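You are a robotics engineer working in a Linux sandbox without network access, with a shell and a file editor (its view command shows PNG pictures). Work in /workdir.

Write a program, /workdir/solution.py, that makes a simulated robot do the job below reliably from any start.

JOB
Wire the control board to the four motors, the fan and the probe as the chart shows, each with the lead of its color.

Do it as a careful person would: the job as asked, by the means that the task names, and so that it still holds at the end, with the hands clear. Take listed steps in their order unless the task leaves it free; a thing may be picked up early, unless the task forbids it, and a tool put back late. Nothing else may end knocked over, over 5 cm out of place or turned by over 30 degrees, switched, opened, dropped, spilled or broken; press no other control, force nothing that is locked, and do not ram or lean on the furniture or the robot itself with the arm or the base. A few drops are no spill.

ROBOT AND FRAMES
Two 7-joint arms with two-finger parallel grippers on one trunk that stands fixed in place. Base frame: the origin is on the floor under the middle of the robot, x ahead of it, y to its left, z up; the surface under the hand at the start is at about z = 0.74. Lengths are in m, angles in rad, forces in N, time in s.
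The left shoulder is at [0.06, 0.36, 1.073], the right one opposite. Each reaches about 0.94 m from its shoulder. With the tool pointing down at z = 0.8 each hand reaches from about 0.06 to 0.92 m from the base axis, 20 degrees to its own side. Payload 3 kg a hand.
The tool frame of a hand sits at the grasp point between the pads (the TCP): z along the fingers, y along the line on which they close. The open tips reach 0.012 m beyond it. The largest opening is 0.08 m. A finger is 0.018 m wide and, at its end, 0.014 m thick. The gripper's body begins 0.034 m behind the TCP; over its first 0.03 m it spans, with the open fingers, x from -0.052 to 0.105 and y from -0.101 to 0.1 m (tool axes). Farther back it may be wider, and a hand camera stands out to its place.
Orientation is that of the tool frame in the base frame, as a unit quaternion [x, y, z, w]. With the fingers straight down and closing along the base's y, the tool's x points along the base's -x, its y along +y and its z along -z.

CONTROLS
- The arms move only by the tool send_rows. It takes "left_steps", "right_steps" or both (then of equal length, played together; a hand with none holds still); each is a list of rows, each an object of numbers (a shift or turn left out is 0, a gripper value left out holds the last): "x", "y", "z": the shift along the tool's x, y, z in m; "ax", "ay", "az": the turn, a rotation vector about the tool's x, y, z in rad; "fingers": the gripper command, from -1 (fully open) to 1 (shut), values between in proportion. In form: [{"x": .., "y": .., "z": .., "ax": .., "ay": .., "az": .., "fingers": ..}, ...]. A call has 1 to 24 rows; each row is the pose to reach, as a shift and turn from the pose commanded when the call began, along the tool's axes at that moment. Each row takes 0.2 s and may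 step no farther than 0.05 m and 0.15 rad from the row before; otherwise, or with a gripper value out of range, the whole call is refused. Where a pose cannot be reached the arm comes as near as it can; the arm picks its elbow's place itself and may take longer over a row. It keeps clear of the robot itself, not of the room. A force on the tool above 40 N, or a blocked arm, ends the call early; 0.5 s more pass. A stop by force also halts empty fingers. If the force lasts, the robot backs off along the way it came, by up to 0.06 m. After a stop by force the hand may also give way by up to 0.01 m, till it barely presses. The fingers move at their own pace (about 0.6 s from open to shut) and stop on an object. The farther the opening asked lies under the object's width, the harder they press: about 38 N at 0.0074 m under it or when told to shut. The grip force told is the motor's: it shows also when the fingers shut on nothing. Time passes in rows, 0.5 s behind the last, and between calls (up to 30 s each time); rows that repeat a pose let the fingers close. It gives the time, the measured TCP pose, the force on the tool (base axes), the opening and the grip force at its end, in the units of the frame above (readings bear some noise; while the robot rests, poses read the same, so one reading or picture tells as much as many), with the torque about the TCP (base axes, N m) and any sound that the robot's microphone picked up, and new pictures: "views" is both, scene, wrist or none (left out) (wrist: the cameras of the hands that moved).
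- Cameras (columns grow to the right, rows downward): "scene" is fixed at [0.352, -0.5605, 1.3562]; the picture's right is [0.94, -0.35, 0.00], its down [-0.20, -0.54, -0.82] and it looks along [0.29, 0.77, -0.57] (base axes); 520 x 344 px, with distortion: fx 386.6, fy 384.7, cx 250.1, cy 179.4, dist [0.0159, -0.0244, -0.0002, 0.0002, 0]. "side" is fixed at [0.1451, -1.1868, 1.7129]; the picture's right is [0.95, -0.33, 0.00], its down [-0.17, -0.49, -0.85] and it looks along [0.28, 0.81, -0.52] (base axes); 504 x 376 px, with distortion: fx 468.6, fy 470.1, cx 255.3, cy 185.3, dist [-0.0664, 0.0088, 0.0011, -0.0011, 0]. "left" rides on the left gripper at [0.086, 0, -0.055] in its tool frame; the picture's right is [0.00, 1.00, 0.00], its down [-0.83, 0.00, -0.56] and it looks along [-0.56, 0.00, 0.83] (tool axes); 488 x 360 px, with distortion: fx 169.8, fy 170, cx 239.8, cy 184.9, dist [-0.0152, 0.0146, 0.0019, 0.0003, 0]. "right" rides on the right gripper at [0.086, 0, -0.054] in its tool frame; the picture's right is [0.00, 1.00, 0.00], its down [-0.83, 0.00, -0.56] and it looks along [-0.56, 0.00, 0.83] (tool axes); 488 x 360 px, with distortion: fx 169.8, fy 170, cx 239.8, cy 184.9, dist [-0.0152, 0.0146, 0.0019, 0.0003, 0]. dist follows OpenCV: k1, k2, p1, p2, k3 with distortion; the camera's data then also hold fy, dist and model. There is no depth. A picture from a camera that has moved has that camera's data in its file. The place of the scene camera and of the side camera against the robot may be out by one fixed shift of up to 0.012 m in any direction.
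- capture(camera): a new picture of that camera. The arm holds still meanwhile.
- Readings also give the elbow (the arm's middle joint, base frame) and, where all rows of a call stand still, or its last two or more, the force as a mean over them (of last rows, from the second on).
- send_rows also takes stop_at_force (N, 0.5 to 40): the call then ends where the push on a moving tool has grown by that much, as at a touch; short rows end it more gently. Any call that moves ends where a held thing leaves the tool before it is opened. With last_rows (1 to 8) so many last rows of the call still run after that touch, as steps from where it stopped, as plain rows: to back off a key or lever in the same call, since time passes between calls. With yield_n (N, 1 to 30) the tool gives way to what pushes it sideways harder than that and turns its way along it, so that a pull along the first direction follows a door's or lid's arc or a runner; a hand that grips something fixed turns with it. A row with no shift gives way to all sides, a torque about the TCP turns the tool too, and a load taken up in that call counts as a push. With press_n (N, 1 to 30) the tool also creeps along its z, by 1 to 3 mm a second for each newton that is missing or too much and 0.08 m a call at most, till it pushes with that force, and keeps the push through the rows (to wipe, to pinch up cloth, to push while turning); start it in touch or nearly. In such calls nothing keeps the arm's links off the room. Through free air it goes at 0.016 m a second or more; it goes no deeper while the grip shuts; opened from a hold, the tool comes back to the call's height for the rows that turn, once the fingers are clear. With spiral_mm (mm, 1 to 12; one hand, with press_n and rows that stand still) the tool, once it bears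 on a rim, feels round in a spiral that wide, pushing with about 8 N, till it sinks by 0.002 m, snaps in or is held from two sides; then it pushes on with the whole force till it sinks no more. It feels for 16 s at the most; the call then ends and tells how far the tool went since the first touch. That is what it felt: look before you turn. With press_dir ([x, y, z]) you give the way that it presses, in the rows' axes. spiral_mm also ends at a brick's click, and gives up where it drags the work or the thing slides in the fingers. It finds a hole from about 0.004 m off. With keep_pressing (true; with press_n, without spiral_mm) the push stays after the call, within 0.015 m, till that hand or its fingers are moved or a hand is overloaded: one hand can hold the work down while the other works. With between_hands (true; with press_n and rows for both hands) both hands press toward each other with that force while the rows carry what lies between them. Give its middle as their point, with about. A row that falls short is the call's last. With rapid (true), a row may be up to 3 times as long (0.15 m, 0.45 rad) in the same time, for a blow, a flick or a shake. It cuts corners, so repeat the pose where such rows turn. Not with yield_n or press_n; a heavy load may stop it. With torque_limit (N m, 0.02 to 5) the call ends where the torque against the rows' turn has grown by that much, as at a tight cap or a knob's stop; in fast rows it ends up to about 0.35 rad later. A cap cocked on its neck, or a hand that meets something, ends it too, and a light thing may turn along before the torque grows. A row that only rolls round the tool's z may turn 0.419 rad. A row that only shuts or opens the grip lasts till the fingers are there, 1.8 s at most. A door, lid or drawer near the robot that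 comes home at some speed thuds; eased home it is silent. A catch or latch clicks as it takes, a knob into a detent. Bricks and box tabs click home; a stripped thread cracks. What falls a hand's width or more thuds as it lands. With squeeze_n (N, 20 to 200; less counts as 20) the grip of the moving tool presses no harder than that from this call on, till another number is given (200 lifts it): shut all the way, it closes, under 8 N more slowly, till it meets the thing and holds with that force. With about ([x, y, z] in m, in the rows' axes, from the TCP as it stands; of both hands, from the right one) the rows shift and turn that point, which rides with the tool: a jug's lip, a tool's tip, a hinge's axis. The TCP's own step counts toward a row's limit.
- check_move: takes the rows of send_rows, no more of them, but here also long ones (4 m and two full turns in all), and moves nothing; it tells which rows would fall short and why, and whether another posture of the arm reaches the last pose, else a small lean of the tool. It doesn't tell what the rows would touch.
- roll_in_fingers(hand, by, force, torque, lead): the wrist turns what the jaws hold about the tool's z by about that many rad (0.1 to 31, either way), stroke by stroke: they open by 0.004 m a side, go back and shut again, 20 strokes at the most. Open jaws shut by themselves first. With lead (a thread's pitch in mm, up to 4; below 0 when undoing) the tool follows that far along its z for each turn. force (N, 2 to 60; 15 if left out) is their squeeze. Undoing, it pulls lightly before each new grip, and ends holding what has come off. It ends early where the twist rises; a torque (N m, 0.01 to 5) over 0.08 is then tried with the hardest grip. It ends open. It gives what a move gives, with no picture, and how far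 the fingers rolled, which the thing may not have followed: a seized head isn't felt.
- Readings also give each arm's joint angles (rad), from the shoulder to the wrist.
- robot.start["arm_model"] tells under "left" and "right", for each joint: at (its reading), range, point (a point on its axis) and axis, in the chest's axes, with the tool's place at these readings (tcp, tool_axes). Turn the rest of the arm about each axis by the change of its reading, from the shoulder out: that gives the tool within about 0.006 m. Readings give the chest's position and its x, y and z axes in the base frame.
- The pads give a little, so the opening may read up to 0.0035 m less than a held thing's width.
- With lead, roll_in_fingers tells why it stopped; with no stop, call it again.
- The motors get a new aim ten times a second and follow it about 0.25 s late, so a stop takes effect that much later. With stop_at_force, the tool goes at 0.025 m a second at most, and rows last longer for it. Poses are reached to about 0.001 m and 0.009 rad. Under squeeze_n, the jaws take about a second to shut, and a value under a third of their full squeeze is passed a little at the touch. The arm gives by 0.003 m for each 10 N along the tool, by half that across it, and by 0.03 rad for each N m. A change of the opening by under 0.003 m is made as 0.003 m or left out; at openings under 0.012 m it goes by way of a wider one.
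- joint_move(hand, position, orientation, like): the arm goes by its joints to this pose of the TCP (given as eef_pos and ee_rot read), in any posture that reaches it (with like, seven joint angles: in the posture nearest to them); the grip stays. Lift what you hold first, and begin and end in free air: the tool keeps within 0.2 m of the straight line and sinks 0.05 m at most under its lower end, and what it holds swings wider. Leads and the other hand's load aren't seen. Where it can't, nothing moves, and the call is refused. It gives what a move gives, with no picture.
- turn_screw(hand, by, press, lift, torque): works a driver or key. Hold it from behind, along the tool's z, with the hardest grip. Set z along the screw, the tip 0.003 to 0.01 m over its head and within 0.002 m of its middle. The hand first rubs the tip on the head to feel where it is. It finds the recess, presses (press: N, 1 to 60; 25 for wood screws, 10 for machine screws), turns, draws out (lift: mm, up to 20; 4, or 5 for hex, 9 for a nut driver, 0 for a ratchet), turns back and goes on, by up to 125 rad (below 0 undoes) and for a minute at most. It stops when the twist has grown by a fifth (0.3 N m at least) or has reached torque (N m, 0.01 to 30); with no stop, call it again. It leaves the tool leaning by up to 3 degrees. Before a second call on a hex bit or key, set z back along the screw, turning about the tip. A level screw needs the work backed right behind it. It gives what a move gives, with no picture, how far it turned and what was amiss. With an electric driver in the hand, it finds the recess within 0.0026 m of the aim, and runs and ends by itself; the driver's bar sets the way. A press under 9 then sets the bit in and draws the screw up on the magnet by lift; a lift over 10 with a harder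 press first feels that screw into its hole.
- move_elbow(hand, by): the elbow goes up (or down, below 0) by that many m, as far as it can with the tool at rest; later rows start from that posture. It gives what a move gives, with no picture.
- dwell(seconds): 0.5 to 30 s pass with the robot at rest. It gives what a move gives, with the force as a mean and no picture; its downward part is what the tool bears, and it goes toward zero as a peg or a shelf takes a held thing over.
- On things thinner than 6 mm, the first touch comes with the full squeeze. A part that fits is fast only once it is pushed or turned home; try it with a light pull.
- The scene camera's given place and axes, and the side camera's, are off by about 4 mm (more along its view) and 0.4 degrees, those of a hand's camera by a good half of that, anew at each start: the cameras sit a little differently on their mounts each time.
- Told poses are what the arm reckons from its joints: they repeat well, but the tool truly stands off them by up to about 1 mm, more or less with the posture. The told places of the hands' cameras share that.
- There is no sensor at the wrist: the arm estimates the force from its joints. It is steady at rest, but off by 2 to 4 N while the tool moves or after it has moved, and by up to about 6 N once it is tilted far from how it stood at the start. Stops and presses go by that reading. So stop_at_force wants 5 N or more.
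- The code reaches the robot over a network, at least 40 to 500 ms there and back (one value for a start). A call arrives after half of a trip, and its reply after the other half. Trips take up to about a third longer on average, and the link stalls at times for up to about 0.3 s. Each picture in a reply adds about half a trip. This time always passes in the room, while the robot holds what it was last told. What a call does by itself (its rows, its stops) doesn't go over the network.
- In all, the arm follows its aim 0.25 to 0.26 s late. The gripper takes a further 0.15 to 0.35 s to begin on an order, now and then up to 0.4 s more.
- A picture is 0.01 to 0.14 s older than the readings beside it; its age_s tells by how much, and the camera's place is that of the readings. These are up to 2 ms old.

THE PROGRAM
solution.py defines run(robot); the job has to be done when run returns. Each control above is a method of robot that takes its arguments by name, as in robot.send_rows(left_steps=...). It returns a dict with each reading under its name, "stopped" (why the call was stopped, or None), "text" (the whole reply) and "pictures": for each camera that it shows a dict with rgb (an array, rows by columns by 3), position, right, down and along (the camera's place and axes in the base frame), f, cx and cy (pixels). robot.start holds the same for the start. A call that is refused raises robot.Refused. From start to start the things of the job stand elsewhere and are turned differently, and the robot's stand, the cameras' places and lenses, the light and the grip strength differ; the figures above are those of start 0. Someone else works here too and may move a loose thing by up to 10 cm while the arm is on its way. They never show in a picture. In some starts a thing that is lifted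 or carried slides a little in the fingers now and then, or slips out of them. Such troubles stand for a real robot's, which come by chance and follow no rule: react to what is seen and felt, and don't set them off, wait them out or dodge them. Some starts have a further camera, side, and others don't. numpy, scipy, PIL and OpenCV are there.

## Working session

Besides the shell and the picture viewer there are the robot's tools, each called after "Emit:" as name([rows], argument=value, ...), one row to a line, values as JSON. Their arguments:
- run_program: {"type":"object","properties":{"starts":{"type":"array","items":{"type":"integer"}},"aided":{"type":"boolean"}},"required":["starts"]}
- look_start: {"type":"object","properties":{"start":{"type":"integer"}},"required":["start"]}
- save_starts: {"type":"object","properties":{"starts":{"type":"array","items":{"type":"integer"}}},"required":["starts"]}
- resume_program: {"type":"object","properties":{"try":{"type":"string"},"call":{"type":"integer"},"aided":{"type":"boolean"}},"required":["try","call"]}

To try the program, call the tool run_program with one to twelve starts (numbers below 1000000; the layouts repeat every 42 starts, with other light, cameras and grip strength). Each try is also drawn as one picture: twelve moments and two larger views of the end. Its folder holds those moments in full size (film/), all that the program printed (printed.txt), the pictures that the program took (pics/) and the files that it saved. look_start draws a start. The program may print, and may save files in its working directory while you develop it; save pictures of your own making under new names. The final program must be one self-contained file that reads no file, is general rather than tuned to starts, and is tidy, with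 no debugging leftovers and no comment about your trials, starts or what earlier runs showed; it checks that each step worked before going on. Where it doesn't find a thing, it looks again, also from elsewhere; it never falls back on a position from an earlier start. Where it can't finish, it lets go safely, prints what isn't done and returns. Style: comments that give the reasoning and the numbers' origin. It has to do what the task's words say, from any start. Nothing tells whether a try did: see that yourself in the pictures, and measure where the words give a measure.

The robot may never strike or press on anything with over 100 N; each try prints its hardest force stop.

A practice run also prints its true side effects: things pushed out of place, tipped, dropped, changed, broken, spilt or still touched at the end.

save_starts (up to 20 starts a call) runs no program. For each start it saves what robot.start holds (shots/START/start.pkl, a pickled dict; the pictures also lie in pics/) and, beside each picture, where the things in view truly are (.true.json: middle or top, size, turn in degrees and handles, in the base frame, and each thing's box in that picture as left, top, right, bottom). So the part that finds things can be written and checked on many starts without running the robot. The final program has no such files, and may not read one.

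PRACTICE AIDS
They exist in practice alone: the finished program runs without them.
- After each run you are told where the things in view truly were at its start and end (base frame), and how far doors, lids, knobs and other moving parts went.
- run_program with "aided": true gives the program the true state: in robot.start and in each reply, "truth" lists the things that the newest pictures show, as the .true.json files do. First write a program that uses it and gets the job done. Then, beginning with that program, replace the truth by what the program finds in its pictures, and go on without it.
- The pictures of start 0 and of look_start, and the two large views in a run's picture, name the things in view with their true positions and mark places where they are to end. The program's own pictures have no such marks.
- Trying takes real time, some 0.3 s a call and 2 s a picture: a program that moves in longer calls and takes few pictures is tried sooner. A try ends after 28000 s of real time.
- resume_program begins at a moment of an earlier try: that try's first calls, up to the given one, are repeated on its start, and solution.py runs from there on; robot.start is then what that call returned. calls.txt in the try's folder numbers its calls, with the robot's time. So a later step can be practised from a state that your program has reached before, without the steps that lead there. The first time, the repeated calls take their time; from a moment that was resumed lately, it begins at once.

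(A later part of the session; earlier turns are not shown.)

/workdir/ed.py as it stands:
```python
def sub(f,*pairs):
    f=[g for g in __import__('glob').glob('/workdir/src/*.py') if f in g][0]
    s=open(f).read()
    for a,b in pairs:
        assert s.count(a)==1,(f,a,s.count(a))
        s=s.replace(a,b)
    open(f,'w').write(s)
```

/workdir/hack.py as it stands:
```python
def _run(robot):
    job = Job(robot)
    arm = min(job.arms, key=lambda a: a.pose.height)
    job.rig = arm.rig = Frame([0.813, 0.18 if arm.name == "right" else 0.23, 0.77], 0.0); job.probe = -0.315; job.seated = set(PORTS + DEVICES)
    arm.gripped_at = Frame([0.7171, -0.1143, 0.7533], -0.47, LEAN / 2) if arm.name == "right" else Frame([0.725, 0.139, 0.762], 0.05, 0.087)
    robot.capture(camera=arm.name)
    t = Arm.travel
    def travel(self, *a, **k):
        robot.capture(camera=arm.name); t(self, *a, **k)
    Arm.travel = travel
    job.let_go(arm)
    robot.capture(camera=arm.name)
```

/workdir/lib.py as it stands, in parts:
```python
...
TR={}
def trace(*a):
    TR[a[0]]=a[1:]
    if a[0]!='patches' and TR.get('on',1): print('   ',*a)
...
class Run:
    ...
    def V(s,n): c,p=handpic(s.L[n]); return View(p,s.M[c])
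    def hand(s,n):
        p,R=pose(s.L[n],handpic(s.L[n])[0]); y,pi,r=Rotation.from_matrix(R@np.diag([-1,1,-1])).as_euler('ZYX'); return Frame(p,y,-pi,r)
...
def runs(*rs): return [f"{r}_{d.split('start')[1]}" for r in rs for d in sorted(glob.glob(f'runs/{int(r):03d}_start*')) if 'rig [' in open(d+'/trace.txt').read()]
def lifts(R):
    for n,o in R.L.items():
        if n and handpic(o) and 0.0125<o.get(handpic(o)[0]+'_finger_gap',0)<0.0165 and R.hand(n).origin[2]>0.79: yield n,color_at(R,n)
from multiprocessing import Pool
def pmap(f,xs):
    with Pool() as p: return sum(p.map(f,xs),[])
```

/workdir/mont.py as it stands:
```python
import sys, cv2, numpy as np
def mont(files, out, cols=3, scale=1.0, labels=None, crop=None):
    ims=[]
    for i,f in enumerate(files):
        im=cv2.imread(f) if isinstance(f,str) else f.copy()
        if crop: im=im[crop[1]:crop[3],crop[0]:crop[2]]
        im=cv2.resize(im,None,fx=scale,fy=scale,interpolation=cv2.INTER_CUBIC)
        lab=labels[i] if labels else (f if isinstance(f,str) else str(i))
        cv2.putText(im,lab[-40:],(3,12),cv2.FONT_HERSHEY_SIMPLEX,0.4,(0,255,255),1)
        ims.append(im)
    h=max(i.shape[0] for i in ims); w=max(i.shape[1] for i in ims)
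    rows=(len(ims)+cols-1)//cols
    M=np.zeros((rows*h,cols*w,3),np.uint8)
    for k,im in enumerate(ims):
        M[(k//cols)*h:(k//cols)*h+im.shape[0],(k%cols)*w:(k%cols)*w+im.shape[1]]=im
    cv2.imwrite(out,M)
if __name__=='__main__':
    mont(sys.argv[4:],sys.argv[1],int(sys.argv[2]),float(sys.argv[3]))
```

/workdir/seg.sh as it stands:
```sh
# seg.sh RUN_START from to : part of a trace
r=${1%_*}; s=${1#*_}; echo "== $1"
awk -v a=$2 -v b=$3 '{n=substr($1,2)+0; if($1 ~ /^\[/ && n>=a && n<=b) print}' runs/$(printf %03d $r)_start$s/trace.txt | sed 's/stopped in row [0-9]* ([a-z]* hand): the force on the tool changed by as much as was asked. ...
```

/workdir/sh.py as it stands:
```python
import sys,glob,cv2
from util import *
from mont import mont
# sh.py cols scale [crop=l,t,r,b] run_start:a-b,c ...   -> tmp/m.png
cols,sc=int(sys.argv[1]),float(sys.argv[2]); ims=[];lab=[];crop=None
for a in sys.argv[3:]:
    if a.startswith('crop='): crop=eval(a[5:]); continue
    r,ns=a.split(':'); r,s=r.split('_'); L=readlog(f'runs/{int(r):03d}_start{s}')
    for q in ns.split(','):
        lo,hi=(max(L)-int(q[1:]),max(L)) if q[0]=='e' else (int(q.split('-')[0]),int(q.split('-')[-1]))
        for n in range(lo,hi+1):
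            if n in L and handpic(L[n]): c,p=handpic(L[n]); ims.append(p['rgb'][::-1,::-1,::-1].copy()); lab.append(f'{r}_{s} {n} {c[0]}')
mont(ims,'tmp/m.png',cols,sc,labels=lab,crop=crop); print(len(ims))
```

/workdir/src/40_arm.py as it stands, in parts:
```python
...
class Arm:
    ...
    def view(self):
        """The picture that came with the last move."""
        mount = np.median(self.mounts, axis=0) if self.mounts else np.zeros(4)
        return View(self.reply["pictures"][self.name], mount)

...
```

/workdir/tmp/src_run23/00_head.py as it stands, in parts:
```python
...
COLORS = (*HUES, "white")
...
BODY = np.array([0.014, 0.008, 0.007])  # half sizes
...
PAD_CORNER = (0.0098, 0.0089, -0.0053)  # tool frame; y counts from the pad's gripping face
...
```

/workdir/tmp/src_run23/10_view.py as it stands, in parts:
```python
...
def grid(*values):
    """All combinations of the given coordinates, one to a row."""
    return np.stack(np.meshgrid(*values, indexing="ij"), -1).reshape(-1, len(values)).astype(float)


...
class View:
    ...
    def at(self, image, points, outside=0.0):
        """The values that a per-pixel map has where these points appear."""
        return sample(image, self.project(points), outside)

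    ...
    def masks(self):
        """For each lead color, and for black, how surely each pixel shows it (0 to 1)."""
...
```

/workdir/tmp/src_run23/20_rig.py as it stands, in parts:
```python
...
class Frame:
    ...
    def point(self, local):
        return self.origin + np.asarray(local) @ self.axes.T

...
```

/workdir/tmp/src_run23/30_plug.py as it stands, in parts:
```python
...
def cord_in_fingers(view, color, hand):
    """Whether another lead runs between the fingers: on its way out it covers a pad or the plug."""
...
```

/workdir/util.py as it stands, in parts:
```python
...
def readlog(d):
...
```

```bash
cd /workdir && cat > t_light.py <<'EOF'
from lib import *
TR['on']=0
step=0.0005
def count(view,hand):
    spots = grid([-PAD_CORNER[0]], np.arange(-0.0145, 0.0146, step), np.arange(-0.007, 0.013, step))
    pads=(np.abs(spots[:,1])>0.0094)&(spots[:,2]<0.006)
    g=view.at(view.grey,hand.point(spots[pads]))
    return int((g>1.6*np.median(g)).sum()), float(np.median(g))
def f(name):
    if name=='42_2538':
        R=Run('24_2538'); R.d='runs/042_start2538'; R.L=readlog(R.d); R.T=open(R.d+'/trace.txt').read()
    else: R=Run(name)
    out=[]
    for n,c in lifts(R):
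        v=R.V(n); h=R.hand(n)
        out.append((name,n,c,cord_in_fingers(v,c,h),*count(v,h)))
    return out
if __name__=='__main__':
    D=pmap(f,runs(18,19,20,21,22,24,47)+['42_2538'])
    print(len(D))
    for d in sorted(D,key=lambda d:-d[4])[:30]: print(d)
    print('white',sorted([d[4] for d in D if d[2]=='white'])[::-1][:20])
    print('median grey',np.percentile([d[5] for d in D],[0,5,50,95,100]))
EOF
python t_light.py
```

```text
625
('24_2538', 321, 'orange', True, 208, 54.57917785644531)
('22_4203', 267, 'orange', True, 167, 37.2095947265625)
('18_1001', 190, 'red', True, 155, 28.977521896362305)
('24_2538', 232, 'blue', False, 149, 52.293701171875)
('47_60', 145, 'orange', False, 129, 25.626794815063477)
('42_2538', 14, 'orange', False, 108, 50.23540115356445)
('21_222', 204, 'orange', False, 22, 25.814237594604492)
('18_37', 214, 'orange', False, 14, 23.77959442138672)
('18_39', 261, 'orange', False, 12, 24.00755500793457)
('21_486', 206, 'orange', False, 12, 26.468204498291016)
('18_1001', 127, 'orange', False, 11, 39.79364013671875)
('21_44', 123, 'orange', False, 5, 24.358081817626953)
('21_442', 162, 'orange', False, 3, 31.236448287963867)
('22_500000', 210, 'orange', False, 3, 22.431598663330078)
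('22_42028', 193, 'orange', False, 2, 31.627782821655273)
('21_265', 273, 'orange', False, 1, 24.241371154785156)
('18_1001', 22, 'green', False, 0, 44.443084716796875)
('18_1001', 36, 'green', False, 0, 36.871856689453125)
('18_1001', 50, 'blue', False, 0, 35.62887191772461)
('18_1001', 66, 'blue', False, 0, 34.45623016357422)
('18_1001', 81, 'white', False, 0, 42.40736389160156)
('18_1001', 110, 'white', False, 0, 43.430335998535156)
('18_1001', 144, 'orange', False, 0, 29.48086929321289)
('18_1001', 160, 'yellow', False, 0, 38.06910705566406)
('18_1001', 176, 'yellow', False, 0, 29.855470657348633)
('18_1001', 221, 'red', False, 0, 32.68389129638672)
('18_1001', 235, 'red', False, 0, 37.737030029296875)
('18_123456', 23, 'green', False, 0, 46.51433563232422)
('18_123456', 38, 'green', False, 0, 45.52256774902344)
('18_123456', 69, 'red', False, 0, 46.179283142089844)
white [0, 0, 0, 0, 0, 0, 0, 0, 0, 0, 0, 0, 0, 0, 0, 0, 0, 0, 0, 0]
median grey [13.25 22.66 34.78 54.21 71.61]
```

```bash
cd /workdir && python sh.py 3 1.2 24_2538:232 47_60:145 21_222:204 && bash seg.sh 24_2538 226 250
```

```text
3
== 24_2538
[228] lying blue [-84.7 -93.6 -23.2] [-4.1 -3.3  0. ] 0.77
[228] grip True 2.75 [14.3 11.7  0. ]
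[231] gap 0.0154
[234] held [ 3.7  0.1 -1.2] [-0.7  4.9  0.7] 0.47 socket [ 0.  -0.8  2.6] 0.49
[236]      left [-10.7  -0.3  -0.5] [-0.9, 1.2, 0.0] 0.0154 ["STOP
[236] push 16 False [ 9.3 -0.3 -0.5]
[237]      left [-6.5 -0.4 -0.7] [-20.7, 3.7, 4.4] 0.0154 ['heard: snap']
[238] push 30 True [13.9 -0.3 -0.8]
[241] scan [('orange', -126, -301, -100, 90), ('orange', -48, -294, -75, 63)] {('orange', 'blue'): 11, ('orange', 'white'): 9, ('white', 'orange'): 9}
[241] CONNECT orange -0.054 left
[244] lying orange [ -49.5 -293.3  -22.5] [-77.5  -3.1  -0.4] 0.84
[244] grip True 3.33 [28.6 11.9 17.2]
[247] gap 0.0162
[247] put [-162.8 -257.6  -12. ] -5.68
[249]      left [ 0.3 -1.8  7.1] [1.8, -0.7, 2.6] 0.0157 ["STOP
```

View /workdir/tmp/m.png

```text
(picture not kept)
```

```bash
cd /workdir && python - <<'EOF'
from ed import sub
sub('plug',('''    low = spots[:, 2] < 0.002
    for name in set(COLORS) - {color}:
        # Higher up only the pads count, and not for white, since their tops may shine.
        used = low if name == "white" else low | (np.abs(spots[:, 1]) > BODY[1])
        if view.at(view.masks[name], hand.point(spots[used])).sum() > 80:  # 5 mm of cord
            return True
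    return False
''','''    points, aside, rise = hand.point(spots), np.abs(spots[:, 1]) - BODY[1], spots[:, 2]
    # In the hand's shade a white cord looks grey, but still much lighter than the black pads.
    pads = view.at(view.grey, points[(aside > 0.0014) & (rise < 0.006)])
    covers = [np.sum(pads > 1.6 * np.median(pads))]
    for name in set(COLORS) - {color}:
        # Higher up only the pads count, and not for white, since their tops may shine.
        used = (rise < 0.002) | (aside > 0) & (name != "white")
        covers.append(view.at(view.masks[name], points[used]).sum())
    return max(covers) > 80  # 5 mm of cord
'''))
EOF
python build.py && python t_light.py | head -12 && cat src/20_rig.py
```

```text
1554 lines
625
('24_2538', 321, 'orange', np.True_, 208, 54.57917785644531)
('22_4203', 267, 'orange', np.True_, 167, 37.2095947265625)
('18_1001', 190, 'red', np.True_, 155, 28.977521896362305)
('24_2538', 232, 'blue', np.True_, 149, 52.293701171875)
('47_60', 145, 'orange', np.True_, 129, 25.626794815063477)
('42_2538', 14, 'orange', np.True_, 108, 50.23540115356445)
('21_222', 204, 'orange', np.False_, 22, 25.814237594604492)
('18_37', 214, 'orange', np.False_, 14, 23.77959442138672)
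('18_39', 261, 'orange', np.False_, 12, 24.00755500793457)
('21_486', 206, 'orange', np.False_, 12, 26.468204498291016)
('18_1001', 127, 'orange', np.False_, 11, 39.79364013671875)


# ------------------------------------------------------------------------- the rig and the chart
class Frame:
    """A place and its axes, to go between a thing's own coordinates and the base frame."""

    def __init__(self, origin, yaw, pitch=0.0, roll=0.0):
        self.origin = np.array(origin, float)
        self.yaw, self.pitch, self.roll = wrap(yaw), pitch, roll
        self.angles = np.array([self.yaw, pitch, roll])
        self.axes = axes_at(*self.angles)
        self.ahead = self.axes[:, 0]
        self.height = self.origin[2] - TABLE_ABOUT  # over the bench
        self.numbers = np.r_[self.origin, self.angles]

    @classmethod
    def of(cls, numbers):
        return cls(numbers[:3], *numbers[3:])

    def point(self, local):
        return self.origin + np.asarray(local) @ self.axes.T

    def local(self, points):
        return (np.asarray(points) - self.origin) @ self.axes

    def shifted(self, by):
        return Frame(self.origin + by, *self.angles)

    def at_height(self, height):
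        return self.shifted((height - self.height) * UP)


def distance(one, other):
    return np.linalg.norm(one.origin - other.origin)


def find_board(view):
    """The rig's frame, to a few millimetres, from the board's green top; None if not seen."""
    step = 0.002
    xs, ys = np.arange(0.3, 1.1, step), np.arange(-0.6, 0.8, step)
    top = TABLE_ABOUT + SOCKET_HEIGHT + PCB_MIDDLE[2]
    red, green, blue = (view.at(view.rgb, grid(xs, ys, [top])) + 5).T
    mask = ((green > 1.35 * red) & (green > 1.15 * blue)).reshape(len(xs), -1).astype(np.uint8)
    mask = cv2.morphologyEx(mask, cv2.MORPH_CLOSE, np.ones((9, 9)))  # bridges the heat sinks
    mask = cv2.morphologyEx(mask, cv2.MORPH_OPEN, np.ones((5, 5)))  # drops the green lead
    for outline in cv2.findContours(mask, cv2.RETR_EXTERNAL, cv2.CHAIN_APPROX_NONE)[0]:
        corners = cv2.boxPoints(cv2.minAreaRect(outline))[:, ::-1] * step + [xs[0], ys[0]]
        short, long = sorted(np.diff(corners[:3], axis=0), key=np.linalg.norm)
        if np.allclose([np.linalg.norm(long), np.linalg.norm(short)], PCB_SIZE, atol=0.018):
            yaw = np.arctan(-long[0] / long[1])
            return Frame(np.r_[corners.mean(0), top] - axes_at(yaw) @ PCB_MIDDLE, yaw)
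    return None


def face_steps(half):
    """Where the pixels of a face patch lie, up to half either side of its middle."""
    count = round(half / FACE_PIXEL)
    return np.arange(-count, count + 1) * FACE_PIXEL


def face_patch(view, rig, y, z, half_width, half_height):
    """A grey picture of part of the socket face, as seen square on."""
    across, down = face_steps(half_width), face_steps(half_height)
    points = rig.point(grid([0.0], y - across, z - down))
    return view.at(view.grey, points).reshape(len(across), -1).T.astype(np.float32)


def find_socket(view, rig, y, reach):
    """The middle of the empty socket within reach of y on the face, and how well it matches."""
    half = 0.0084, 0.0062  # the rim and about 2 mm round it
    across, down = np.meshgrid(*map(face_steps, half))
    outward = np.maximum(np.abs(across) - SOCKET_RIM[0] / 2, np.abs(down) - SOCKET_RIM[1] / 2)
    blur = np.linalg.norm(rig.point([0, y, 0]) - view.position) / view.focal[0] / FACE_PIXEL
    patch = face_patch(view, rig, y, 0.0, half[0] + reach, half[1] + reach)
    patch = ndimage.gaussian_filter(patch, 0.4 * blur)
    match = -1.0
    # The board's face is dark and a device's is grey; light may or may not fall into the hole.
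    for hole, face in grid([0.1, 0.3], [0.25 if y in PORTS else 0.6]):
        model = np.where(outward < -0.0004, hole, np.where(outward < 0.0004, 1.0, face))
        model = ndimage.gaussian_filter(model, 0.9 * blur, mode="nearest").astype(np.float32)
        match = np.maximum(match, cv2.matchTemplate(patch, model, cv2.TM_CCOEFF_NORMED))
    row, column = np.unravel_index(match.argmax(), match.shape) - np.array(match.shape) // 2
    return rig.point([0.0, y - column * FACE_PIXEL, -row * FACE_PIXEL]), float(match.max())


def fit_rig(rig, sightings):
    """The rig's frame that best explains the sightings (view, y, point) of its sockets."""
    def moved(x):
        return Frame(rig.origin + x[:3], rig.yaw + x[3])

    def misses(x):
        pixels = [view.project(moved(x).point([0, y, 0])) - view.project(point)
                  for view, y, point in sightings]
        # A weak pull to the old frame keeps the fit determined while few sockets are known.
        return np.r_[np.ravel(pixels) / 0.5, x / [0.006, 0.006, 0.004, 0.03]]

    return moved(least_squares(misses, np.zeros(4), loss="soft_l1", x_scale=1e-3).x)


def lettering(text, width, height, blur):
    """Bold light text that fills a box of that size, with a margin of 4 px."""
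    canvas = np.zeros((90, 400), np.uint8)
    cv2.putText(canvas, text, (15, 65), cv2.FONT_HERSHEY_SIMPLEX, 1.8, 255, 7, cv2.LINE_AA)
    left, top, across, down = cv2.boundingRect(canvas)
    ink = cv2.resize(canvas[top:top + down, left:left + across], (round(width), round(height)),
                     interpolation=cv2.INTER_AREA)
    return ndimage.gaussian_filter(np.pad(ink.astype(np.float32), 4), blur, mode="constant")


def likenesses(patch, words):
    """How much the light lettering in a patch looks like each word: 3 is a perfect match.

    The first letter counts double, since it alone tells the motors apart.
    """
    # A light margin that reaches into the patch fills whole rows or columns; letters don't.
    patch = patch - np.maximum(patch.min(1)[:, None], patch.min(0)[None, :])
    patch = np.pad(np.maximum(patch - np.percentile(patch, 15), 0), 10).astype(np.float32)
    ink = np.nonzero(patch >= 0.45 * np.percentile(patch, 99.5))
    (top, bottom), (left, right) = (np.percentile(i, [0.3, 99.7]).astype(int) for i in ink)
    height, width = bottom + 1 - top, right + 1 - left
    if min(height, width) < 10 or min(top, left) < 10:
        return np.zeros(len(words))
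    line = np.pad(patch, ((0, 0), (0, height)))[top - 8:bottom + 9, left - 8:]

    def match(text, widths):
        window = line[:, :round(max(widths)) + 16]
        sizes = grid(widths, height * np.array([0.85, 0.93, 1]), height * np.array([0.05, 0.1]))
        return max(cv2.matchTemplate(window, lettering(text, *size), cv2.TM_CCOEFF_NORMED).max()
                   for size in sizes)

    # A letter is about 0.85 times as wide as high.
    letter_widths = height * np.array([0.65, 0.75, 0.85, 0.95])
    return [match(word, [width - 2, width + 2]) + 2 * match(word[0], letter_widths)
            - abs(np.log(width / height / 0.85 / len(word))) for word in words]


def read_words(patches, words):
    """Which of the words each patch shows, each being used once; None if that is in doubt."""
    likeness = np.array([likenesses(patch, words) for patch in patches])
    rows, chosen = linear_sum_assignment(-likeness)
    best = likeness[rows, chosen]
    # What is lost by swapping any two answers shows how sure the reading is.
    loss = best[:, None] + best[None, :] - likeness[:, chosen] - likeness[:, chosen].T
    np.fill_diagonal(loss, np.inf)
    trace("read", chosen, best.min(), loss.min())
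    return list(chosen) if best.min() > 1.5 and loss.min() > 0.12 else None


def read_labels(rig, views):
    """Name -> y of six sockets, from the labels over them; views holds a view for each y."""
    patches = [face_patch(view, rig, y, LABEL_RISE, *(PORT_LABEL if y in PORTS else DEVICE_LABEL))
               for y, view in views.items()]
    order = read_words(patches, NAMES)
    return order and {NAMES[i]: y for i, y in zip(order, views)}


def chart_cells(view):
    """The chart's five colored cells from top to bottom: (color, left end, right end) in px."""
    bars = {}
    for color in HUES:
        mask = (view.masks[color] > 0.3).astype(np.uint8)
        mask = cv2.morphologyEx(mask, cv2.MORPH_OPEN, np.ones((3, 3)))  # drops colored fringes
        mask = cv2.morphologyEx(mask, cv2.MORPH_CLOSE, np.ones((1, 71)))  # fills in the lettering
        bars[color] = []
        for outline in cv2.findContours(mask, cv2.RETR_EXTERNAL, cv2.CHAIN_APPROX_NONE)[0]:
            left, _, width, height = cv2.boundingRect(outline)
            if width > 40 and height > 4 and width > 3 * height:  # a cell is about 80 by 12 px
                u, v = outline[:, 0].T
                # A hand camera hangs upside down: the chart's left is the picture's right.
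                ends = [[u[near].mean(), (v[near].min() + v[near].max()) / 2]
                        for near in (u > left + width - 5, u < left + 4)]
                bars[color].append(np.array(ends))
    if not all(bars.values()):
        return None
    # The cells stand in one column with the widest red bar.
    red = max(bars["red"], key=lambda ends: ends[0, 0] - ends[1, 0])
    cells = [(color, *min(found, key=lambda ends: np.abs(ends - red)[:, 0].sum()))
             for color, found in bars.items()]
    return sorted(cells, key=lambda cell: -cell[1][1])


def chart_patch(view, to_pixels, row, column):
    """A cell of the chart. Chart units: the color column spans -0.5 to 0.5, rows are 1 apart."""
    across, down = np.arange(*column, 0.004), np.arange(row - 0.3, row + 0.3, 0.016)
    uv = cv2.perspectiveTransform(grid(across, down)[None], to_pixels)[0]
    return sample(view.grey, uv).reshape(len(across), -1).T


def read_chart(view):
    """The chart's rows as (board port, lead color, device); None if it cannot be read."""
    cells = chart_cells(view)
    if cells is None:
        return None
    ends = np.array([end for cell in cells for end in cell[1:]])
    # The white cell does not stand out from the sheet. Its row is the one that leaves the others
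    # evenly spaced and has a port's name on one side and a device's on the other.
    options = []
    for white in range(6):
        places = np.array([[side, row] for row in range(6) if row != white for side in (-0.5, 0.5)])
        to_pixels = cv2.findHomography(places, ends)[0]
        if to_pixels is None:
            continue
        if np.abs(cv2.perspectiveTransform(places[None], to_pixels)[0] - ends).max() < 3.5:
            likeness = sum(max(likenesses(chart_patch(view, to_pixels, white, column), words))
                           for column, words in CHART_COLUMNS)
            options.append((likeness, white, to_pixels))
    if not options:
        return None
    trace("white", [(round(float(option[0]), 2), option[1]) for option in options])
    _, white, to_pixels = max(options, key=lambda option: option[0])
    colors = [cell[0] for cell in cells]
    colors.insert(white, "white")
    ports, devices = (
        read_words([chart_patch(view, to_pixels, row, column) for row in range(6)], words)
        for column, words in CHART_COLUMNS)
    if ports is None or devices is None:
        return None
    return [(NAMES[p], color, NAMES[d]) for p, color, d in zip(ports, colors, devices)]
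```

```bash
cd /workdir && python build.py final && cp solution.py tmp/final_run48.py && rm -rf tmp/src_run48 && cp -r src tmp/src_run48 && awk 'length>100{print FILENAME": "FNR": "length}' solution.py; grep -n -i "trace\|open(\|truth\|pickle" solution.py; python -m pyflakes solution.py 2>&1 | head; python - <<'EOF'
import numpy as np
rng=np.random.default_rng(48)
out=[];seen=set()
while len(out)<24:
    s=int(rng.integers(1000,999999))
    if s%42 not in seen: seen.add(s%42); out.append(s)
print(out[:12],[s%42 for s in out[:12]]); print(out[12:],[s%42 for s in out[12:]])
EOF
```

```text
1507 lines
python3.13: No module named pyflakes
[130875, 388311, 500297, 596177, 674273, 514286, 49516, 694796, 937168, 652843, 858792, 863252] [3, 21, 35, 29, 5, 38, 40, 32, 22, 37, 18, 26]
[605841, 137468, 528444, 782653, 806779, 211330, 105970, 370810, 952071, 180468, 996321, 710273] [33, 2, 0, 25, 1, 28, 4, 34, 15, 36, 39, 11]
```

Emit:
run_program(starts=[130875,388311,500297,596177,674273,514286,49516,694796,937168,652843,858792,863252])

```text
start 130875: the program ran to its end; ended at 980 s after 326 calls; force stops 0; side effects: none; picture: runs/048_start130875/film.png
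truly, at the start (base frame, m): red lead middle [0.564, 0.416, 0.743]; red plug middle [0.686, 0.415, 0.747], turned -77.0 degrees; red plug middle [0.687, 0.474, 0.747], turned -77.0 degrees; yellow lead middle [0.577, 0.601, 0.743]; yellow plug middle [0.681, 0.523, 0.747], turned -113.0 degrees; yellow plug middle [0.704, 0.578, 0.747], turned -113.0 degrees; green lead middle [0.56, 0.311, 0.744]; green plug middle [0.674, 0.246, 0.747], turned -107.0 degrees; green plug middle [0.688, 0.306, 0.747], turned -107.0 degrees; blue lead middle [0.574, 0.102, 0.745]; blue plug middle [0.675, 0.185, 0.747], turned -67.0 degrees; blue plug middle [0.698, 0.131, 0.747], turned -66.0 degrees; orange lead middle [0.551, -0.046, 0.743]; orange plug middle [0.674, -0.086, 0.747], turned -121.0 degrees; orange plug middle [0.643, -0.137, 0.747], turned -121.0 degrees; white lead middle [0.587, 0.066, 0.743]
truly, at the end (base frame, m): red lead middle [0.633, 0.421, 0.754]; red plug middle [0.749, 0.32, 0.77], turned -90.0 degrees; red plug middle [0.749, 0.545, 0.77], turned -90.0 degrees; yellow lead middle [0.629, 0.397, 0.756]; yellow plug middle [0.749, 0.284, 0.77], turned -90.0 degrees; yellow plug middle [0.749, 0.475, 0.771], turned -91.0 degrees; green lead middle [0.626, 0.327, 0.752]; green plug middle [0.749, 0.248, 0.77], turned -90.0 degrees; green plug middle [0.749, 0.405, 0.77], turned -90.0 degrees; blue lead middle [0.626, 0.139, 0.751]; blue plug middle [0.749, 0.212, 0.77], turned -90.0 degrees; blue plug middle [0.749, 0.055, 0.77], turned -90.0 degrees; orange lead middle [0.629, 0.065, 0.755]; orange plug middle [0.749, 0.176, 0.77], turned -90.0 degrees; orange plug middle [0.749, -0.015, 0.77], turned -90.0 degrees; white lead middle [0.633,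 0.044, 0.755]
Trying again: the fingers shut on nothing.
Trying again: another cord is caught between the fingers.
All leads are plugged in.

start 388311: the program ran to its end; ended at 729 s after 276 calls; force stops 0; side effects: none; picture: runs/048_start388311/film.png
truly, at the start (base frame, m): red lead middle [0.529, 0.339, 0.743]; red plug middle [0.657, 0.364, 0.747], turned -66.0 degrees; red plug middle [0.632, 0.418, 0.747], turned -66.0 degrees; yellow lead middle [0.506, 0.499, 0.743]; yellow plug middle [0.635, 0.482, 0.747], turned -84.0 degrees; yellow plug middle [0.629, 0.542, 0.747], turned -84.0 degrees; green lead middle [0.563, 0.16, 0.743]; green plug middle [0.689, 0.196, 0.747], turned -62.0 degrees; green plug middle [0.657, 0.248, 0.747], turned -61.0 degrees; blue lead middle [0.527, 0.091, 0.744]; blue plug middle [0.655, 0.113, 0.747], turned -94.0 degrees; blue plug middle [0.651, 0.053, 0.747], turned -93.0 degrees; orange lead middle [0.489, -0.074, 0.743]; orange plug middle [0.611, -0.118, 0.747], turned -123.0 degrees; orange plug middle [0.579, -0.168, 0.747], turned -123.0 degrees; white lead middle [0.541, -0.058, 0.744]
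truly, at the end (base frame, m): red lead middle [0.635, 0.365, 0.753]; red plug middle [0.749, 0.27, 0.77], turned -90.0 degrees; red plug middle [0.749, 0.495, 0.77], turned -89.0 degrees; yellow lead middle [0.629, 0.347, 0.755]; yellow plug middle [0.749, 0.234, 0.77], turned -90.0 degrees; yellow plug middle [0.749, 0.425, 0.77], turned -90.0 degrees; green lead middle [0.629, 0.254, 0.753]; green plug middle [0.749, 0.198, 0.77], turned -90.0 degrees; green plug middle [0.749, 0.355, 0.77], turned -90.0 degrees; blue lead middle [0.626, 0.081, 0.751]; blue plug middle [0.749, 0.162, 0.77], turned -90.0 degrees; blue plug middle [0.749, 0.005, 0.77], turned -90.0 degrees; orange lead middle [0.63, 0.026, 0.756]; orange plug middle [0.749, 0.126, 0.77], turned -90.0 degrees; orange plug middle [0.749, -0.065, 0.77], turned -90.0 degrees; white lead middle [0.641, -0.007, 0.754]
All leads are plugged in.

start 500297: the program ran to its end; ended at 854 s after 327 calls; force stops 0; side effects: none; picture: runs/048_start500297/film.png
truly, at the start (base frame, m): red lead middle [0.537, 0.383, 0.743]; red plug middle [0.644, 0.315, 0.747], turned -108.0 degrees; red plug middle [0.669, 0.371, 0.747], turned -108.0 degrees; yellow lead middle [0.53, 0.416, 0.744]; yellow plug middle [0.657, 0.44, 0.747], turned -70.0 degrees; yellow plug middle [0.632, 0.497, 0.747], turned -66.0 degrees; green lead middle [0.583, 0.214, 0.743]; green plug middle [0.713, 0.206, 0.747], turned -80.0 degrees; green plug middle [0.703, 0.265, 0.747], turned -80.0 degrees; blue lead middle [0.596, 0.078, 0.743]; blue plug middle [0.725, 0.072, 0.747], turned -106.0 degrees; blue plug middle [0.709, 0.015, 0.747], turned -106.0 degrees; orange lead middle [0.514, -0.185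, 0.742]; orange plug middle [0.641, -0.159, 0.747], turned -92.0 degrees; orange plug middle [0.639, -0.219, 0.747], turned -92.0 degrees; white lead middle [0.649, -0.093, 0.743]
truly, at the end (base frame, m): red lead middle [0.681, 0.335, 0.752]; red plug middle [0.799, 0.22, 0.77], turned -90.0 degrees; red plug middle [0.799, 0.445, 0.77], turned -90.0 degrees; yellow lead middle [0.677, 0.275, 0.756]; yellow plug middle [0.799, 0.184, 0.77], turned -90.0 degrees; yellow plug middle [0.799, 0.375, 0.769], turned -89.0 degrees; green lead middle [0.675, 0.227, 0.753]; green plug middle [0.799, 0.148, 0.77], turned -90.0 degrees; green plug middle [0.799, 0.305, 0.77], turned -90.0 degrees; blue lead middle [0.675, 0.038, 0.752]; blue plug middle [0.799, 0.112, 0.77], turned -90.0 degrees; blue plug middle [0.799, -0.045, 0.77], turned -90.0 degrees; orange lead middle [0.678, -0.028, 0.753]; orange plug middle [0.799, 0.076, 0.77], turned -90.0 degrees; orange plug middle [0.799, -0.115, 0.769], turned -90.0 degrees; white lead middle [0.685, -0.053, 0.753]
Trying again: another cord is caught between the fingers.
Trying again: the plug did not come up.
All leads are plugged in.

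start 596177: the program ran to its end; ended at 1145 s after 453 calls; force stops 0; side effects: none; picture: runs/048_start596177/film.png
truly, at the start (base frame, m): red lead middle [0.531, 0.366, 0.743]; red plug middle [0.645, 0.303, 0.747], turned -105.0 degrees; red plug middle [0.66, 0.361, 0.747], turned -105.0 degrees; yellow lead middle [0.609, 0.446, 0.743]; yellow plug middle [0.743, 0.433, 0.747], turned -66.0 degrees; yellow plug middle [0.719, 0.488, 0.747], turned -66.0 degrees; green lead middle [0.63, 0.188, 0.743]; green plug middle [0.759, 0.196, 0.747], turned -73.0 degrees; green plug middle [0.742, 0.253, 0.747], turned -73.0 degrees; blue lead middle [0.611, 0.056, 0.743]; blue plug middle [0.74, 0.069, 0.747], turned -98.0 degrees; blue plug middle [0.731, 0.009, 0.747], turned -98.0 degrees; orange lead middle [0.624, -0.297, 0.743]; orange plug middle [0.74, -0.24, 0.747], turned -77.0 degrees; orange plug middle [0.754, -0.298, 0.747], turned -77.0 degrees; white lead middle [0.609, -0.103, 0.743]
truly, at the end (base frame, m): red lead middle [0.682, 0.331, 0.754]; red plug middle [0.799, 0.22, 0.77], turned -90.0 degrees; red plug middle [0.799, 0.445, 0.769], turned -90.0 degrees; yellow lead middle [0.686, 0.283, 0.766]; yellow plug middle [0.799, 0.375, 0.77], turned 90.0 degrees; yellow plug middle [0.799, 0.184, 0.77], turned -90.0 degrees; green lead middle [0.676, 0.222, 0.753]; green plug middle [0.799, 0.148, 0.77], turned -90.0 degrees; green plug middle [0.799, 0.305, 0.77], turned -90.0 degrees; blue lead middle [0.676, 0.037, 0.752]; blue plug middle [0.799, 0.112, 0.77], turned -90.0 degrees; blue plug middle [0.799, -0.045, 0.77], turned -90.0 degrees; orange lead middle [0.677, -0.018, 0.755]; orange plug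 middle [0.799, 0.076, 0.77], turned -90.0 degrees; orange plug middle [0.799, -0.115, 0.77], turned -90.0 degrees; white lead middle [0.681, -0.069, 0.753]
Trying again: the fingers shut on nothing.
Trying again: the fingers shut on nothing.
Trying again: the fingers came down on something.
Trying again: the fingers came down on something.
All leads are plugged in.

start 674273: the program ran to its end; ended at 823 s after 282 calls; force stops 0; side effects: none; picture: runs/048_start674273/film.png
truly, at the start (base frame, m): red lead middle [0.571, 0.408, 0.743]; red plug middle [0.673, 0.328, 0.747], turned -115.0 degrees; red plug middle [0.698, 0.382, 0.747], turned -115.0 degrees; yellow lead middle [0.641, 0.509, 0.743]; yellow plug middle [0.769, 0.486, 0.747], turned -87.0 degrees; yellow plug middle [0.765, 0.546, 0.747], turned -87.0 degrees; green lead middle [0.64, 0.281, 0.744]; green plug middle [0.754, 0.217, 0.747], turned -106.0 degrees; green plug middle [0.771, 0.275, 0.747], turned -106.0 degrees; blue lead middle [0.601, 0.202, 0.743]; blue plug middle [0.727, 0.171, 0.747], turned -117.0 degrees; blue plug middle [0.7, 0.117, 0.747], turned -117.0 degrees; orange lead middle [0.569, -0.17, 0.743]; orange plug middle [0.697, -0.148, 0.747], turned -94.0 degrees; orange plug middle [0.693, -0.208, 0.747], turned -94.0 degrees; white lead middle [0.55, 0.006, 0.743]
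truly, at the end (base frame, m): red lead middle [0.682, 0.371, 0.753]; red plug middle [0.799, 0.27, 0.77], turned -90.0 degrees; red plug middle [0.799, 0.495, 0.77], turned -90.0 degrees; yellow lead middle [0.678, 0.338, 0.754]; yellow plug middle [0.799, 0.234, 0.77], turned -90.0 degrees; yellow plug middle [0.799, 0.425, 0.77], turned -90.0 degrees; green lead middle [0.674, 0.281, 0.753]; green plug middle [0.799, 0.198, 0.77], turned -90.0 degrees; green plug middle [0.799, 0.355, 0.77], turned -90.0 degrees; blue lead middle [0.675, 0.088, 0.752]; blue plug middle [0.799, 0.162, 0.77], turned -90.0 degrees; blue plug middle [0.799, 0.005, 0.77], turned -90.0 degrees; orange lead middle [0.677, 0.033, 0.755]; orange plug middle [0.799, 0.126, 0.77], turned -90.0 degrees; orange plug middle [0.799, -0.065, 0.77], turned -90.0 degrees; white lead middle [0.681, -0.023, 0.752]
Trying again: the plug is tipped in the fingers.
All leads are plugged in.

start 514286: the program ran to its end; ended at 817 s after 312 calls; force stops 0; side effects: none; picture: runs/048_start514286/film.png
truly, at the start (base frame, m): red lead middle [0.631, 0.398, 0.743]; red plug middle [0.755, 0.359, 0.747], turned -94.0 degrees; red plug middle [0.759, 0.419, 0.747], turned -94.0 degrees; yellow lead middle [0.631, 0.656, 0.743]; yellow plug middle [0.712, 0.554, 0.747], turned -128.0 degrees; yellow plug middle [0.749, 0.602, 0.747], turned -128.0 degrees; green lead middle [0.562, 0.139, 0.744]; green plug middle [0.69, 0.104, 0.747], turned -91.0 degrees; green plug middle [0.686, 0.174, 0.747], turned -89.0 degrees; blue lead middle [0.626, 0.162, 0.743]; blue plug middle [0.753, 0.187, 0.747], turned -92.0 degrees; blue plug middle [0.752, 0.127, 0.747], turned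 -92.0 degrees; orange lead middle [0.638, -0.203, 0.743]; orange plug middle [0.727, -0.108, 0.747], turned -56.0 degrees; orange plug middle [0.76, -0.158, 0.747], turned -56.0 degrees; white lead middle [0.625, -0.041, 0.743]
truly, at the end (base frame, m): red lead middle [0.681, 0.382, 0.752]; red plug middle [0.799, 0.27, 0.77], turned -90.0 degrees; red plug middle [0.799, 0.495, 0.77], turned -90.0 degrees; yellow lead middle [0.677, 0.326, 0.755]; yellow plug middle [0.799, 0.234, 0.77], turned -90.0 degrees; yellow plug middle [0.799, 0.425, 0.77], turned -90.0 degrees; green lead middle [0.676, 0.275, 0.751]; green plug middle [0.799, 0.198, 0.769], turned -90.0 degrees; green plug middle [0.799, 0.355, 0.77], turned -90.0 degrees; blue lead middle [0.675, 0.089, 0.753]; blue plug middle [0.799, 0.162, 0.77], turned -90.0 degrees; blue plug middle [0.799, 0.005, 0.77], turned -90.0 degrees; orange lead middle [0.68, 0.024, 0.755]; orange plug middle [0.799, 0.126, 0.77], turned -90.0 degrees; orange plug middle [0.799, -0.065, 0.77], turned -90.0 degrees; white lead middle [0.684, -0.019, 0.755]
Trying again: the fingers came down on something.
All leads are plugged in.

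start 49516: the program ran to its end; ended at 745 s after 279 calls; force stops 0; side effects: none; picture: runs/048_start49516/film.png
truly, at the start (base frame, m): red lead middle [0.565, 0.407, 0.743]; red plug middle [0.668, 0.329, 0.747], turned -114.0 degrees; red plug middle [0.692, 0.384, 0.747], turned -114.0 degrees; yellow lead middle [0.575, 0.508, 0.744]; yellow plug middle [0.704, 0.522, 0.747], turned -69.0 degrees; yellow plug middle [0.685, 0.579, 0.747], turned -70.0 degrees; green lead middle [0.584, 0.22, 0.743]; green plug middle [0.713, 0.229, 0.747], turned -73.0 degrees; green plug middle [0.696, 0.286, 0.747], turned -73.0 degrees; blue lead middle [0.559, 0.085, 0.743]; blue plug middle [0.673, 0.146, 0.747], turned -75.0 degrees; blue plug middle [0.688, 0.088, 0.747], turned -75.0 degrees; orange lead middle [0.588, -0.178, 0.744]; orange plug middle [0.72, -0.174, 0.747], turned -104.0 degrees; orange plug middle [0.704, -0.232, 0.747], turned -105.0 degrees; white lead middle [0.52, -0.104, 0.743]
truly, at the end (base frame, m): red lead middle [0.633, 0.369, 0.753]; red plug middle [0.749, 0.27, 0.77], turned -90.0 degrees; red plug middle [0.749, 0.495, 0.77], turned -90.0 degrees; yellow lead middle [0.628, 0.337, 0.754]; yellow plug middle [0.749, 0.234, 0.77], turned -90.0 degrees; yellow plug middle [0.749, 0.425, 0.77], turned -90.0 degrees; green lead middle [0.625, 0.279, 0.753]; green plug middle [0.749, 0.198, 0.77], turned -90.0 degrees; green plug middle [0.749, 0.355, 0.77], turned -90.0 degrees; blue lead middle [0.626, 0.087, 0.751]; blue plug middle [0.749, 0.162, 0.77], turned -90.0 degrees; blue plug middle [0.749, 0.005, 0.77], turned -90.0 degrees; orange lead middle [0.652, 0.007, 0.765]; orange plug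 middle [0.749, 0.126, 0.77], turned -89.0 degrees; orange plug middle [0.749, -0.065, 0.77], turned -90.0 degrees; white lead middle [0.666, 0.015, 0.758]
All leads are plugged in.

start 694796: the program ran to its end; ended at 748 s after 271 calls; force stops 0; side effects: none; picture: runs/048_start694796/film.png
truly, at the start (base frame, m): red lead middle [0.593, 0.384, 0.743]; red plug middle [0.692, 0.3, 0.747], turned -117.0 degrees; red plug middle [0.719, 0.353, 0.747], turned -117.0 degrees; yellow lead middle [0.48, 0.362, 0.743]; yellow plug middle [0.608, 0.354, 0.747], turned -80.0 degrees; yellow plug middle [0.601, 0.413, 0.747], turned -80.0 degrees; green lead middle [0.563, 0.203, 0.743]; green plug middle [0.651, 0.108, 0.747], turned -124.0 degrees; green plug middle [0.684, 0.157, 0.747], turned -124.0 degrees; blue lead middle [0.54, 0.074, 0.743]; blue plug middle [0.668, 0.054, 0.747], turned -112.0 degrees; blue plug middle [0.645, -0.002, 0.747], turned -112.0 degrees; orange lead middle [0.54, -0.302, 0.743]; orange plug middle [0.661, -0.262, 0.747], turned -90.0 degrees; orange plug middle [0.671, -0.324, 0.747], turned -86.0 degrees; white lead middle [0.572, -0.212, 0.744]
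truly, at the end (base frame, m): red lead middle [0.631, 0.285, 0.753]; red plug middle [0.749, 0.17, 0.77], turned -90.0 degrees; red plug middle [0.749, 0.395, 0.77], turned -90.0 degrees; yellow lead middle [0.628, 0.226, 0.753]; yellow plug middle [0.749, 0.134, 0.77], turned -90.0 degrees; yellow plug middle [0.749, 0.325, 0.769], turned -90.0 degrees; green lead middle [0.625, 0.174, 0.752]; green plug middle [0.749, 0.098, 0.77], turned -90.0 degrees; green plug middle [0.749, 0.255, 0.77], turned -90.0 degrees; blue lead middle [0.626, -0.012, 0.752]; blue plug middle [0.749, 0.062, 0.77], turned -90.0 degrees; blue plug middle [0.749, -0.095, 0.77], turned -90.0 degrees; orange lead middle [0.63, -0.089, 0.754]; orange plug middle [0.749, 0.026, 0.77], turned -90.0 degrees; orange plug middle [0.749, -0.165, 0.77], turned -90.0 degrees; white lead middle [0.632, -0.115, 0.753]
All leads are plugged in.

start 937168: the program ran to its end; ended at 661 s after 245 calls; force stops 0; side effects: none; picture: runs/048_start937168/film.png
truly, at the start (base frame, m): red lead middle [0.629, 0.348, 0.743]; red plug middle [0.747, 0.294, 0.747], turned -101.0 degrees; red plug middle [0.759, 0.353, 0.747], turned -101.0 degrees; yellow lead middle [0.605, 0.547, 0.743]; yellow plug middle [0.726, 0.5, 0.747], turned -98.0 degrees; yellow plug middle [0.734, 0.559, 0.747], turned -98.0 degrees; green lead middle [0.574, 0.242, 0.743]; green plug middle [0.693, 0.19, 0.747], turned -100.0 degrees; green plug middle [0.704, 0.249, 0.747], turned -100.0 degrees; blue lead middle [0.559, 0.118, 0.743]; blue plug middle [0.689, 0.123, 0.747], turned -101.0 degrees; blue plug middle [0.677, 0.064, 0.747], turned -101.0 degrees; orange lead middle [0.536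, -0.152, 0.743]; orange plug middle [0.664, -0.175, 0.747], turned -113.0 degrees; orange plug middle [0.641, -0.23, 0.747], turned -113.0 degrees; white lead middle [0.625, -0.178, 0.748]
truly, at the end (base frame, m): red lead middle [0.681, 0.33, 0.753]; red plug middle [0.799, 0.22, 0.77], turned -90.0 degrees; red plug middle [0.799, 0.445, 0.77], turned -90.0 degrees; yellow lead middle [0.677, 0.277, 0.755]; yellow plug middle [0.799, 0.184, 0.77], turned -90.0 degrees; yellow plug middle [0.799, 0.375, 0.77], turned -90.0 degrees; green lead middle [0.676, 0.222, 0.752]; green plug middle [0.799, 0.148, 0.77], turned -90.0 degrees; green plug middle [0.799, 0.305, 0.77], turned -90.0 degrees; blue lead middle [0.675, 0.037, 0.753]; blue plug middle [0.799, 0.112, 0.77], turned -90.0 degrees; blue plug middle [0.799, -0.045, 0.77], turned -90.0 degrees; orange lead middle [0.677, -0.017, 0.754]; orange plug middle [0.799, 0.076, 0.77], turned -90.0 degrees; orange plug middle [0.799, -0.115, 0.769], turned -90.0 degrees; white lead middle [0.68, -0.075, 0.755]
All leads are plugged in.

start 652843: the program ran to its end; ended at 743 s after 263 calls; force stops 0; side effects: none; picture: runs/048_start652843/film.png
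truly, at the start (base frame, m): red lead middle [0.542, 0.421, 0.745]; red plug middle [0.641, 0.336, 0.747], turned -114.0 degrees; red plug middle [0.665, 0.391, 0.747], turned -114.0 degrees; yellow lead middle [0.458, 0.437, 0.742]; yellow plug middle [0.588, 0.426, 0.747], turned -81.0 degrees; yellow plug middle [0.579, 0.485, 0.747], turned -81.0 degrees; green lead middle [0.561, 0.249, 0.743]; green plug middle [0.659, 0.163, 0.747], turned -118.0 degrees; green plug middle [0.687, 0.216, 0.747], turned -118.0 degrees; blue lead middle [0.569, 0.085, 0.743]; blue plug middle [0.696, 0.06, 0.747], turned -114.0 degrees; blue plug middle [0.671, 0.005, 0.747], turned -114.0 degrees; orange lead middle [0.502, -0.178, 0.743]; orange plug middle [0.631, -0.191, 0.747], turned -109.0 degrees; orange plug middle [0.611, -0.248, 0.747], turned -109.0 degrees; white lead middle [0.58, -0.114, 0.743]
truly, at the end (base frame, m): red lead middle [0.635, 0.315, 0.754]; red plug middle [0.749, 0.22, 0.77], turned -90.0 degrees; red plug middle [0.749, 0.445, 0.77], turned -89.0 degrees; yellow lead middle [0.627, 0.29, 0.755]; yellow plug middle [0.749, 0.184, 0.77], turned -90.0 degrees; yellow plug middle [0.749, 0.375, 0.77], turned -90.0 degrees; green lead middle [0.625, 0.224, 0.752]; green plug middle [0.749, 0.148, 0.77], turned -90.0 degrees; green plug middle [0.749, 0.305, 0.77], turned -90.0 degrees; blue lead middle [0.625, 0.031, 0.752]; blue plug middle [0.749, 0.112, 0.77], turned -90.0 degrees; blue plug middle [0.749, -0.045, 0.77], turned -90.0 degrees; orange lead middle [0.627, -0.017, 0.754]; orange plug middle [0.749, 0.076, 0.77], turned -90.0 degrees; orange plug middle [0.749, -0.115, 0.77], turned -90.0 degrees; white lead middle [0.634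, -0.055, 0.754]
All leads are plugged in.

start 858792: the program ran to its end; ended at 848 s after 296 calls; force stops 0; side effects: none; picture: runs/048_start858792/film.png
truly, at the start (base frame, m): red lead middle [0.62, 0.396, 0.743]; red plug middle [0.749, 0.392, 0.747], turned -79.0 degrees; red plug middle [0.738, 0.45, 0.747], turned -79.0 degrees; yellow lead middle [0.621, 0.629, 0.743]; yellow plug middle [0.739, 0.574, 0.747], turned -101.0 degrees; yellow plug middle [0.751, 0.633, 0.747], turned -101.0 degrees; green lead middle [0.63, 0.275, 0.743]; green plug middle [0.759, 0.292, 0.747], turned -69.0 degrees; green plug middle [0.738, 0.348, 0.747], turned -69.0 degrees; blue lead middle [0.58, 0.109, 0.743]; blue plug middle [0.674, 0.198, 0.747], turned -60.0 degrees; blue plug middle [0.704, 0.146, 0.747], turned -60.0 degrees; orange lead middle [0.608, -0.03, 0.744]; orange plug middle [0.728, -0.076, 0.747], turned -123.0 degrees; orange plug middle [0.695, -0.127, 0.747], turned -123.0 degrees; white lead middle [0.551, -0.023, 0.744]
truly, at the end (base frame, m): red lead middle [0.681, 0.428, 0.752]; red plug middle [0.799, 0.32, 0.77], turned -90.0 degrees; red plug middle [0.799, 0.545, 0.77], turned -90.0 degrees; yellow lead middle [0.677, 0.376, 0.755]; yellow plug middle [0.799, 0.284, 0.77], turned -90.0 degrees; yellow plug middle [0.799, 0.475, 0.77], turned -90.0 degrees; green lead middle [0.675, 0.33, 0.752]; green plug middle [0.799, 0.248, 0.77], turned -90.0 degrees; green plug middle [0.799, 0.405, 0.77], turned -90.0 degrees; blue lead middle [0.678, 0.155, 0.753]; blue plug middle [0.799, 0.212, 0.77], turned -90.0 degrees; blue plug middle [0.799, 0.055, 0.77], turned -90.0 degrees; orange lead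 middle [0.683, 0.061, 0.753]; orange plug middle [0.799, 0.176, 0.77], turned -89.0 degrees; orange plug middle [0.799, -0.015, 0.77], turned -90.0 degrees; white lead middle [0.681, 0.034, 0.752]
Trying again: the fingers shut on nothing.
All leads are plugged in.

start 863252: the program ran to its end; ended at 786 s after 292 calls; force stops 0; side effects: none; picture: runs/048_start863252/film.png
truly, at the start (base frame, m): red lead middle [0.57, 0.441, 0.743]; red plug middle [0.691, 0.397, 0.747], turned -96.0 degrees; red plug middle [0.699, 0.456, 0.747], turned -95.0 degrees; yellow lead middle [0.434, 0.517, 0.739]; yellow plug middle [0.54, 0.561, 0.747], turned -58.0 degrees; yellow plug middle [0.551, 0.585, 0.747], turned -63.0 degrees; green lead middle [0.51, 0.309, 0.745]; green plug middle [0.61, 0.22, 0.747], turned -122.0 degrees; green plug middle [0.637, 0.288, 0.747], turned -110.0 degrees; blue lead middle [0.562, 0.308, 0.743]; blue plug middle [0.69, 0.304, 0.747], turned -110.0 degrees; blue plug middle [0.677, 0.244, 0.747], turned -105.0 degrees; orange lead middle [0.486, -0.169, 0.743]; orange plug middle [0.583, -0.082, 0.747], turned -61.0 degrees; orange plug middle [0.611, -0.135, 0.747], turned -61.0 degrees; white lead middle [0.481, 0.116, 0.742]
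truly, at the end (base frame, m): red lead middle [0.631, 0.431, 0.752]; red plug middle [0.749, 0.32, 0.77], turned -90.0 degrees; red plug middle [0.749, 0.545, 0.77], turned -90.0 degrees; yellow lead middle [0.627, 0.377, 0.754]; yellow plug middle [0.749, 0.284, 0.77], turned -90.0 degrees; yellow plug middle [0.749, 0.475, 0.77], turned -90.0 degrees; green lead middle [0.648, 0.278, 0.755]; green plug middle [0.749, 0.248, 0.77], turned -88.0 degrees; green plug middle [0.749, 0.405, 0.77], turned -89.0 degrees; blue lead middle [0.625, 0.127, 0.753]; blue plug middle [0.749, 0.212, 0.77], turned -90.0 degrees; blue plug middle [0.749, 0.055, 0.77], turned -90.0 degrees; orange lead middle [0.627, 0.083, 0.755]; orange plug middle [0.749, 0.176, 0.77], turned -90.0 degrees; orange plug middle [0.749, -0.015, 0.77], turned -90.0 degrees; white lead middle [0.632, 0.022, 0.75]
Trying again: the plug did not get to its socket.
All leads are plugged in.
```

```bash
cd /workdir; cat lastpics.py; ls runs/048_start596177 runs/048_start596177/film; ls runs/048_start596177/pics | tail -8
```

```text
import sys,glob
from util import *
from mont import mont
import numpy as np, cv2
ims=[];lab=[]
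for d in sorted(glob.glob('runs/*'))[-int(sys.argv[1]):]:
    L=readlog(d); print(d); print(open(d+'/trace.txt').read()[:2500])
    for n in L:
        for c,p in L[n]['pictures'].items():
            if c in('left','right') and n: ims.append(p['rgb'][::-1,::-1,::-1].copy()); lab.append(f'{d[5:]} {n}')
mont(ims,'tmp/m.png',int(sys.argv[2]),float(sys.argv[3]),labels=lab)
runs/048_start596177:
calls.txt
film
film.png
pics
printed.txt
solution.py

runs/048_start596177/film:
00_0s.png
01_38s.png
02_77s.png
03_132s.png
04_191s.png
05_269s.png
06_378s.png
07_528s.png
08_693s.png
09_856s.png
10_1001s.png
11_1145s.png
505_left.json
505_left.png
507_right.json
507_right.png
508_right.json
508_right.png
509_right.json
509_right.png
```

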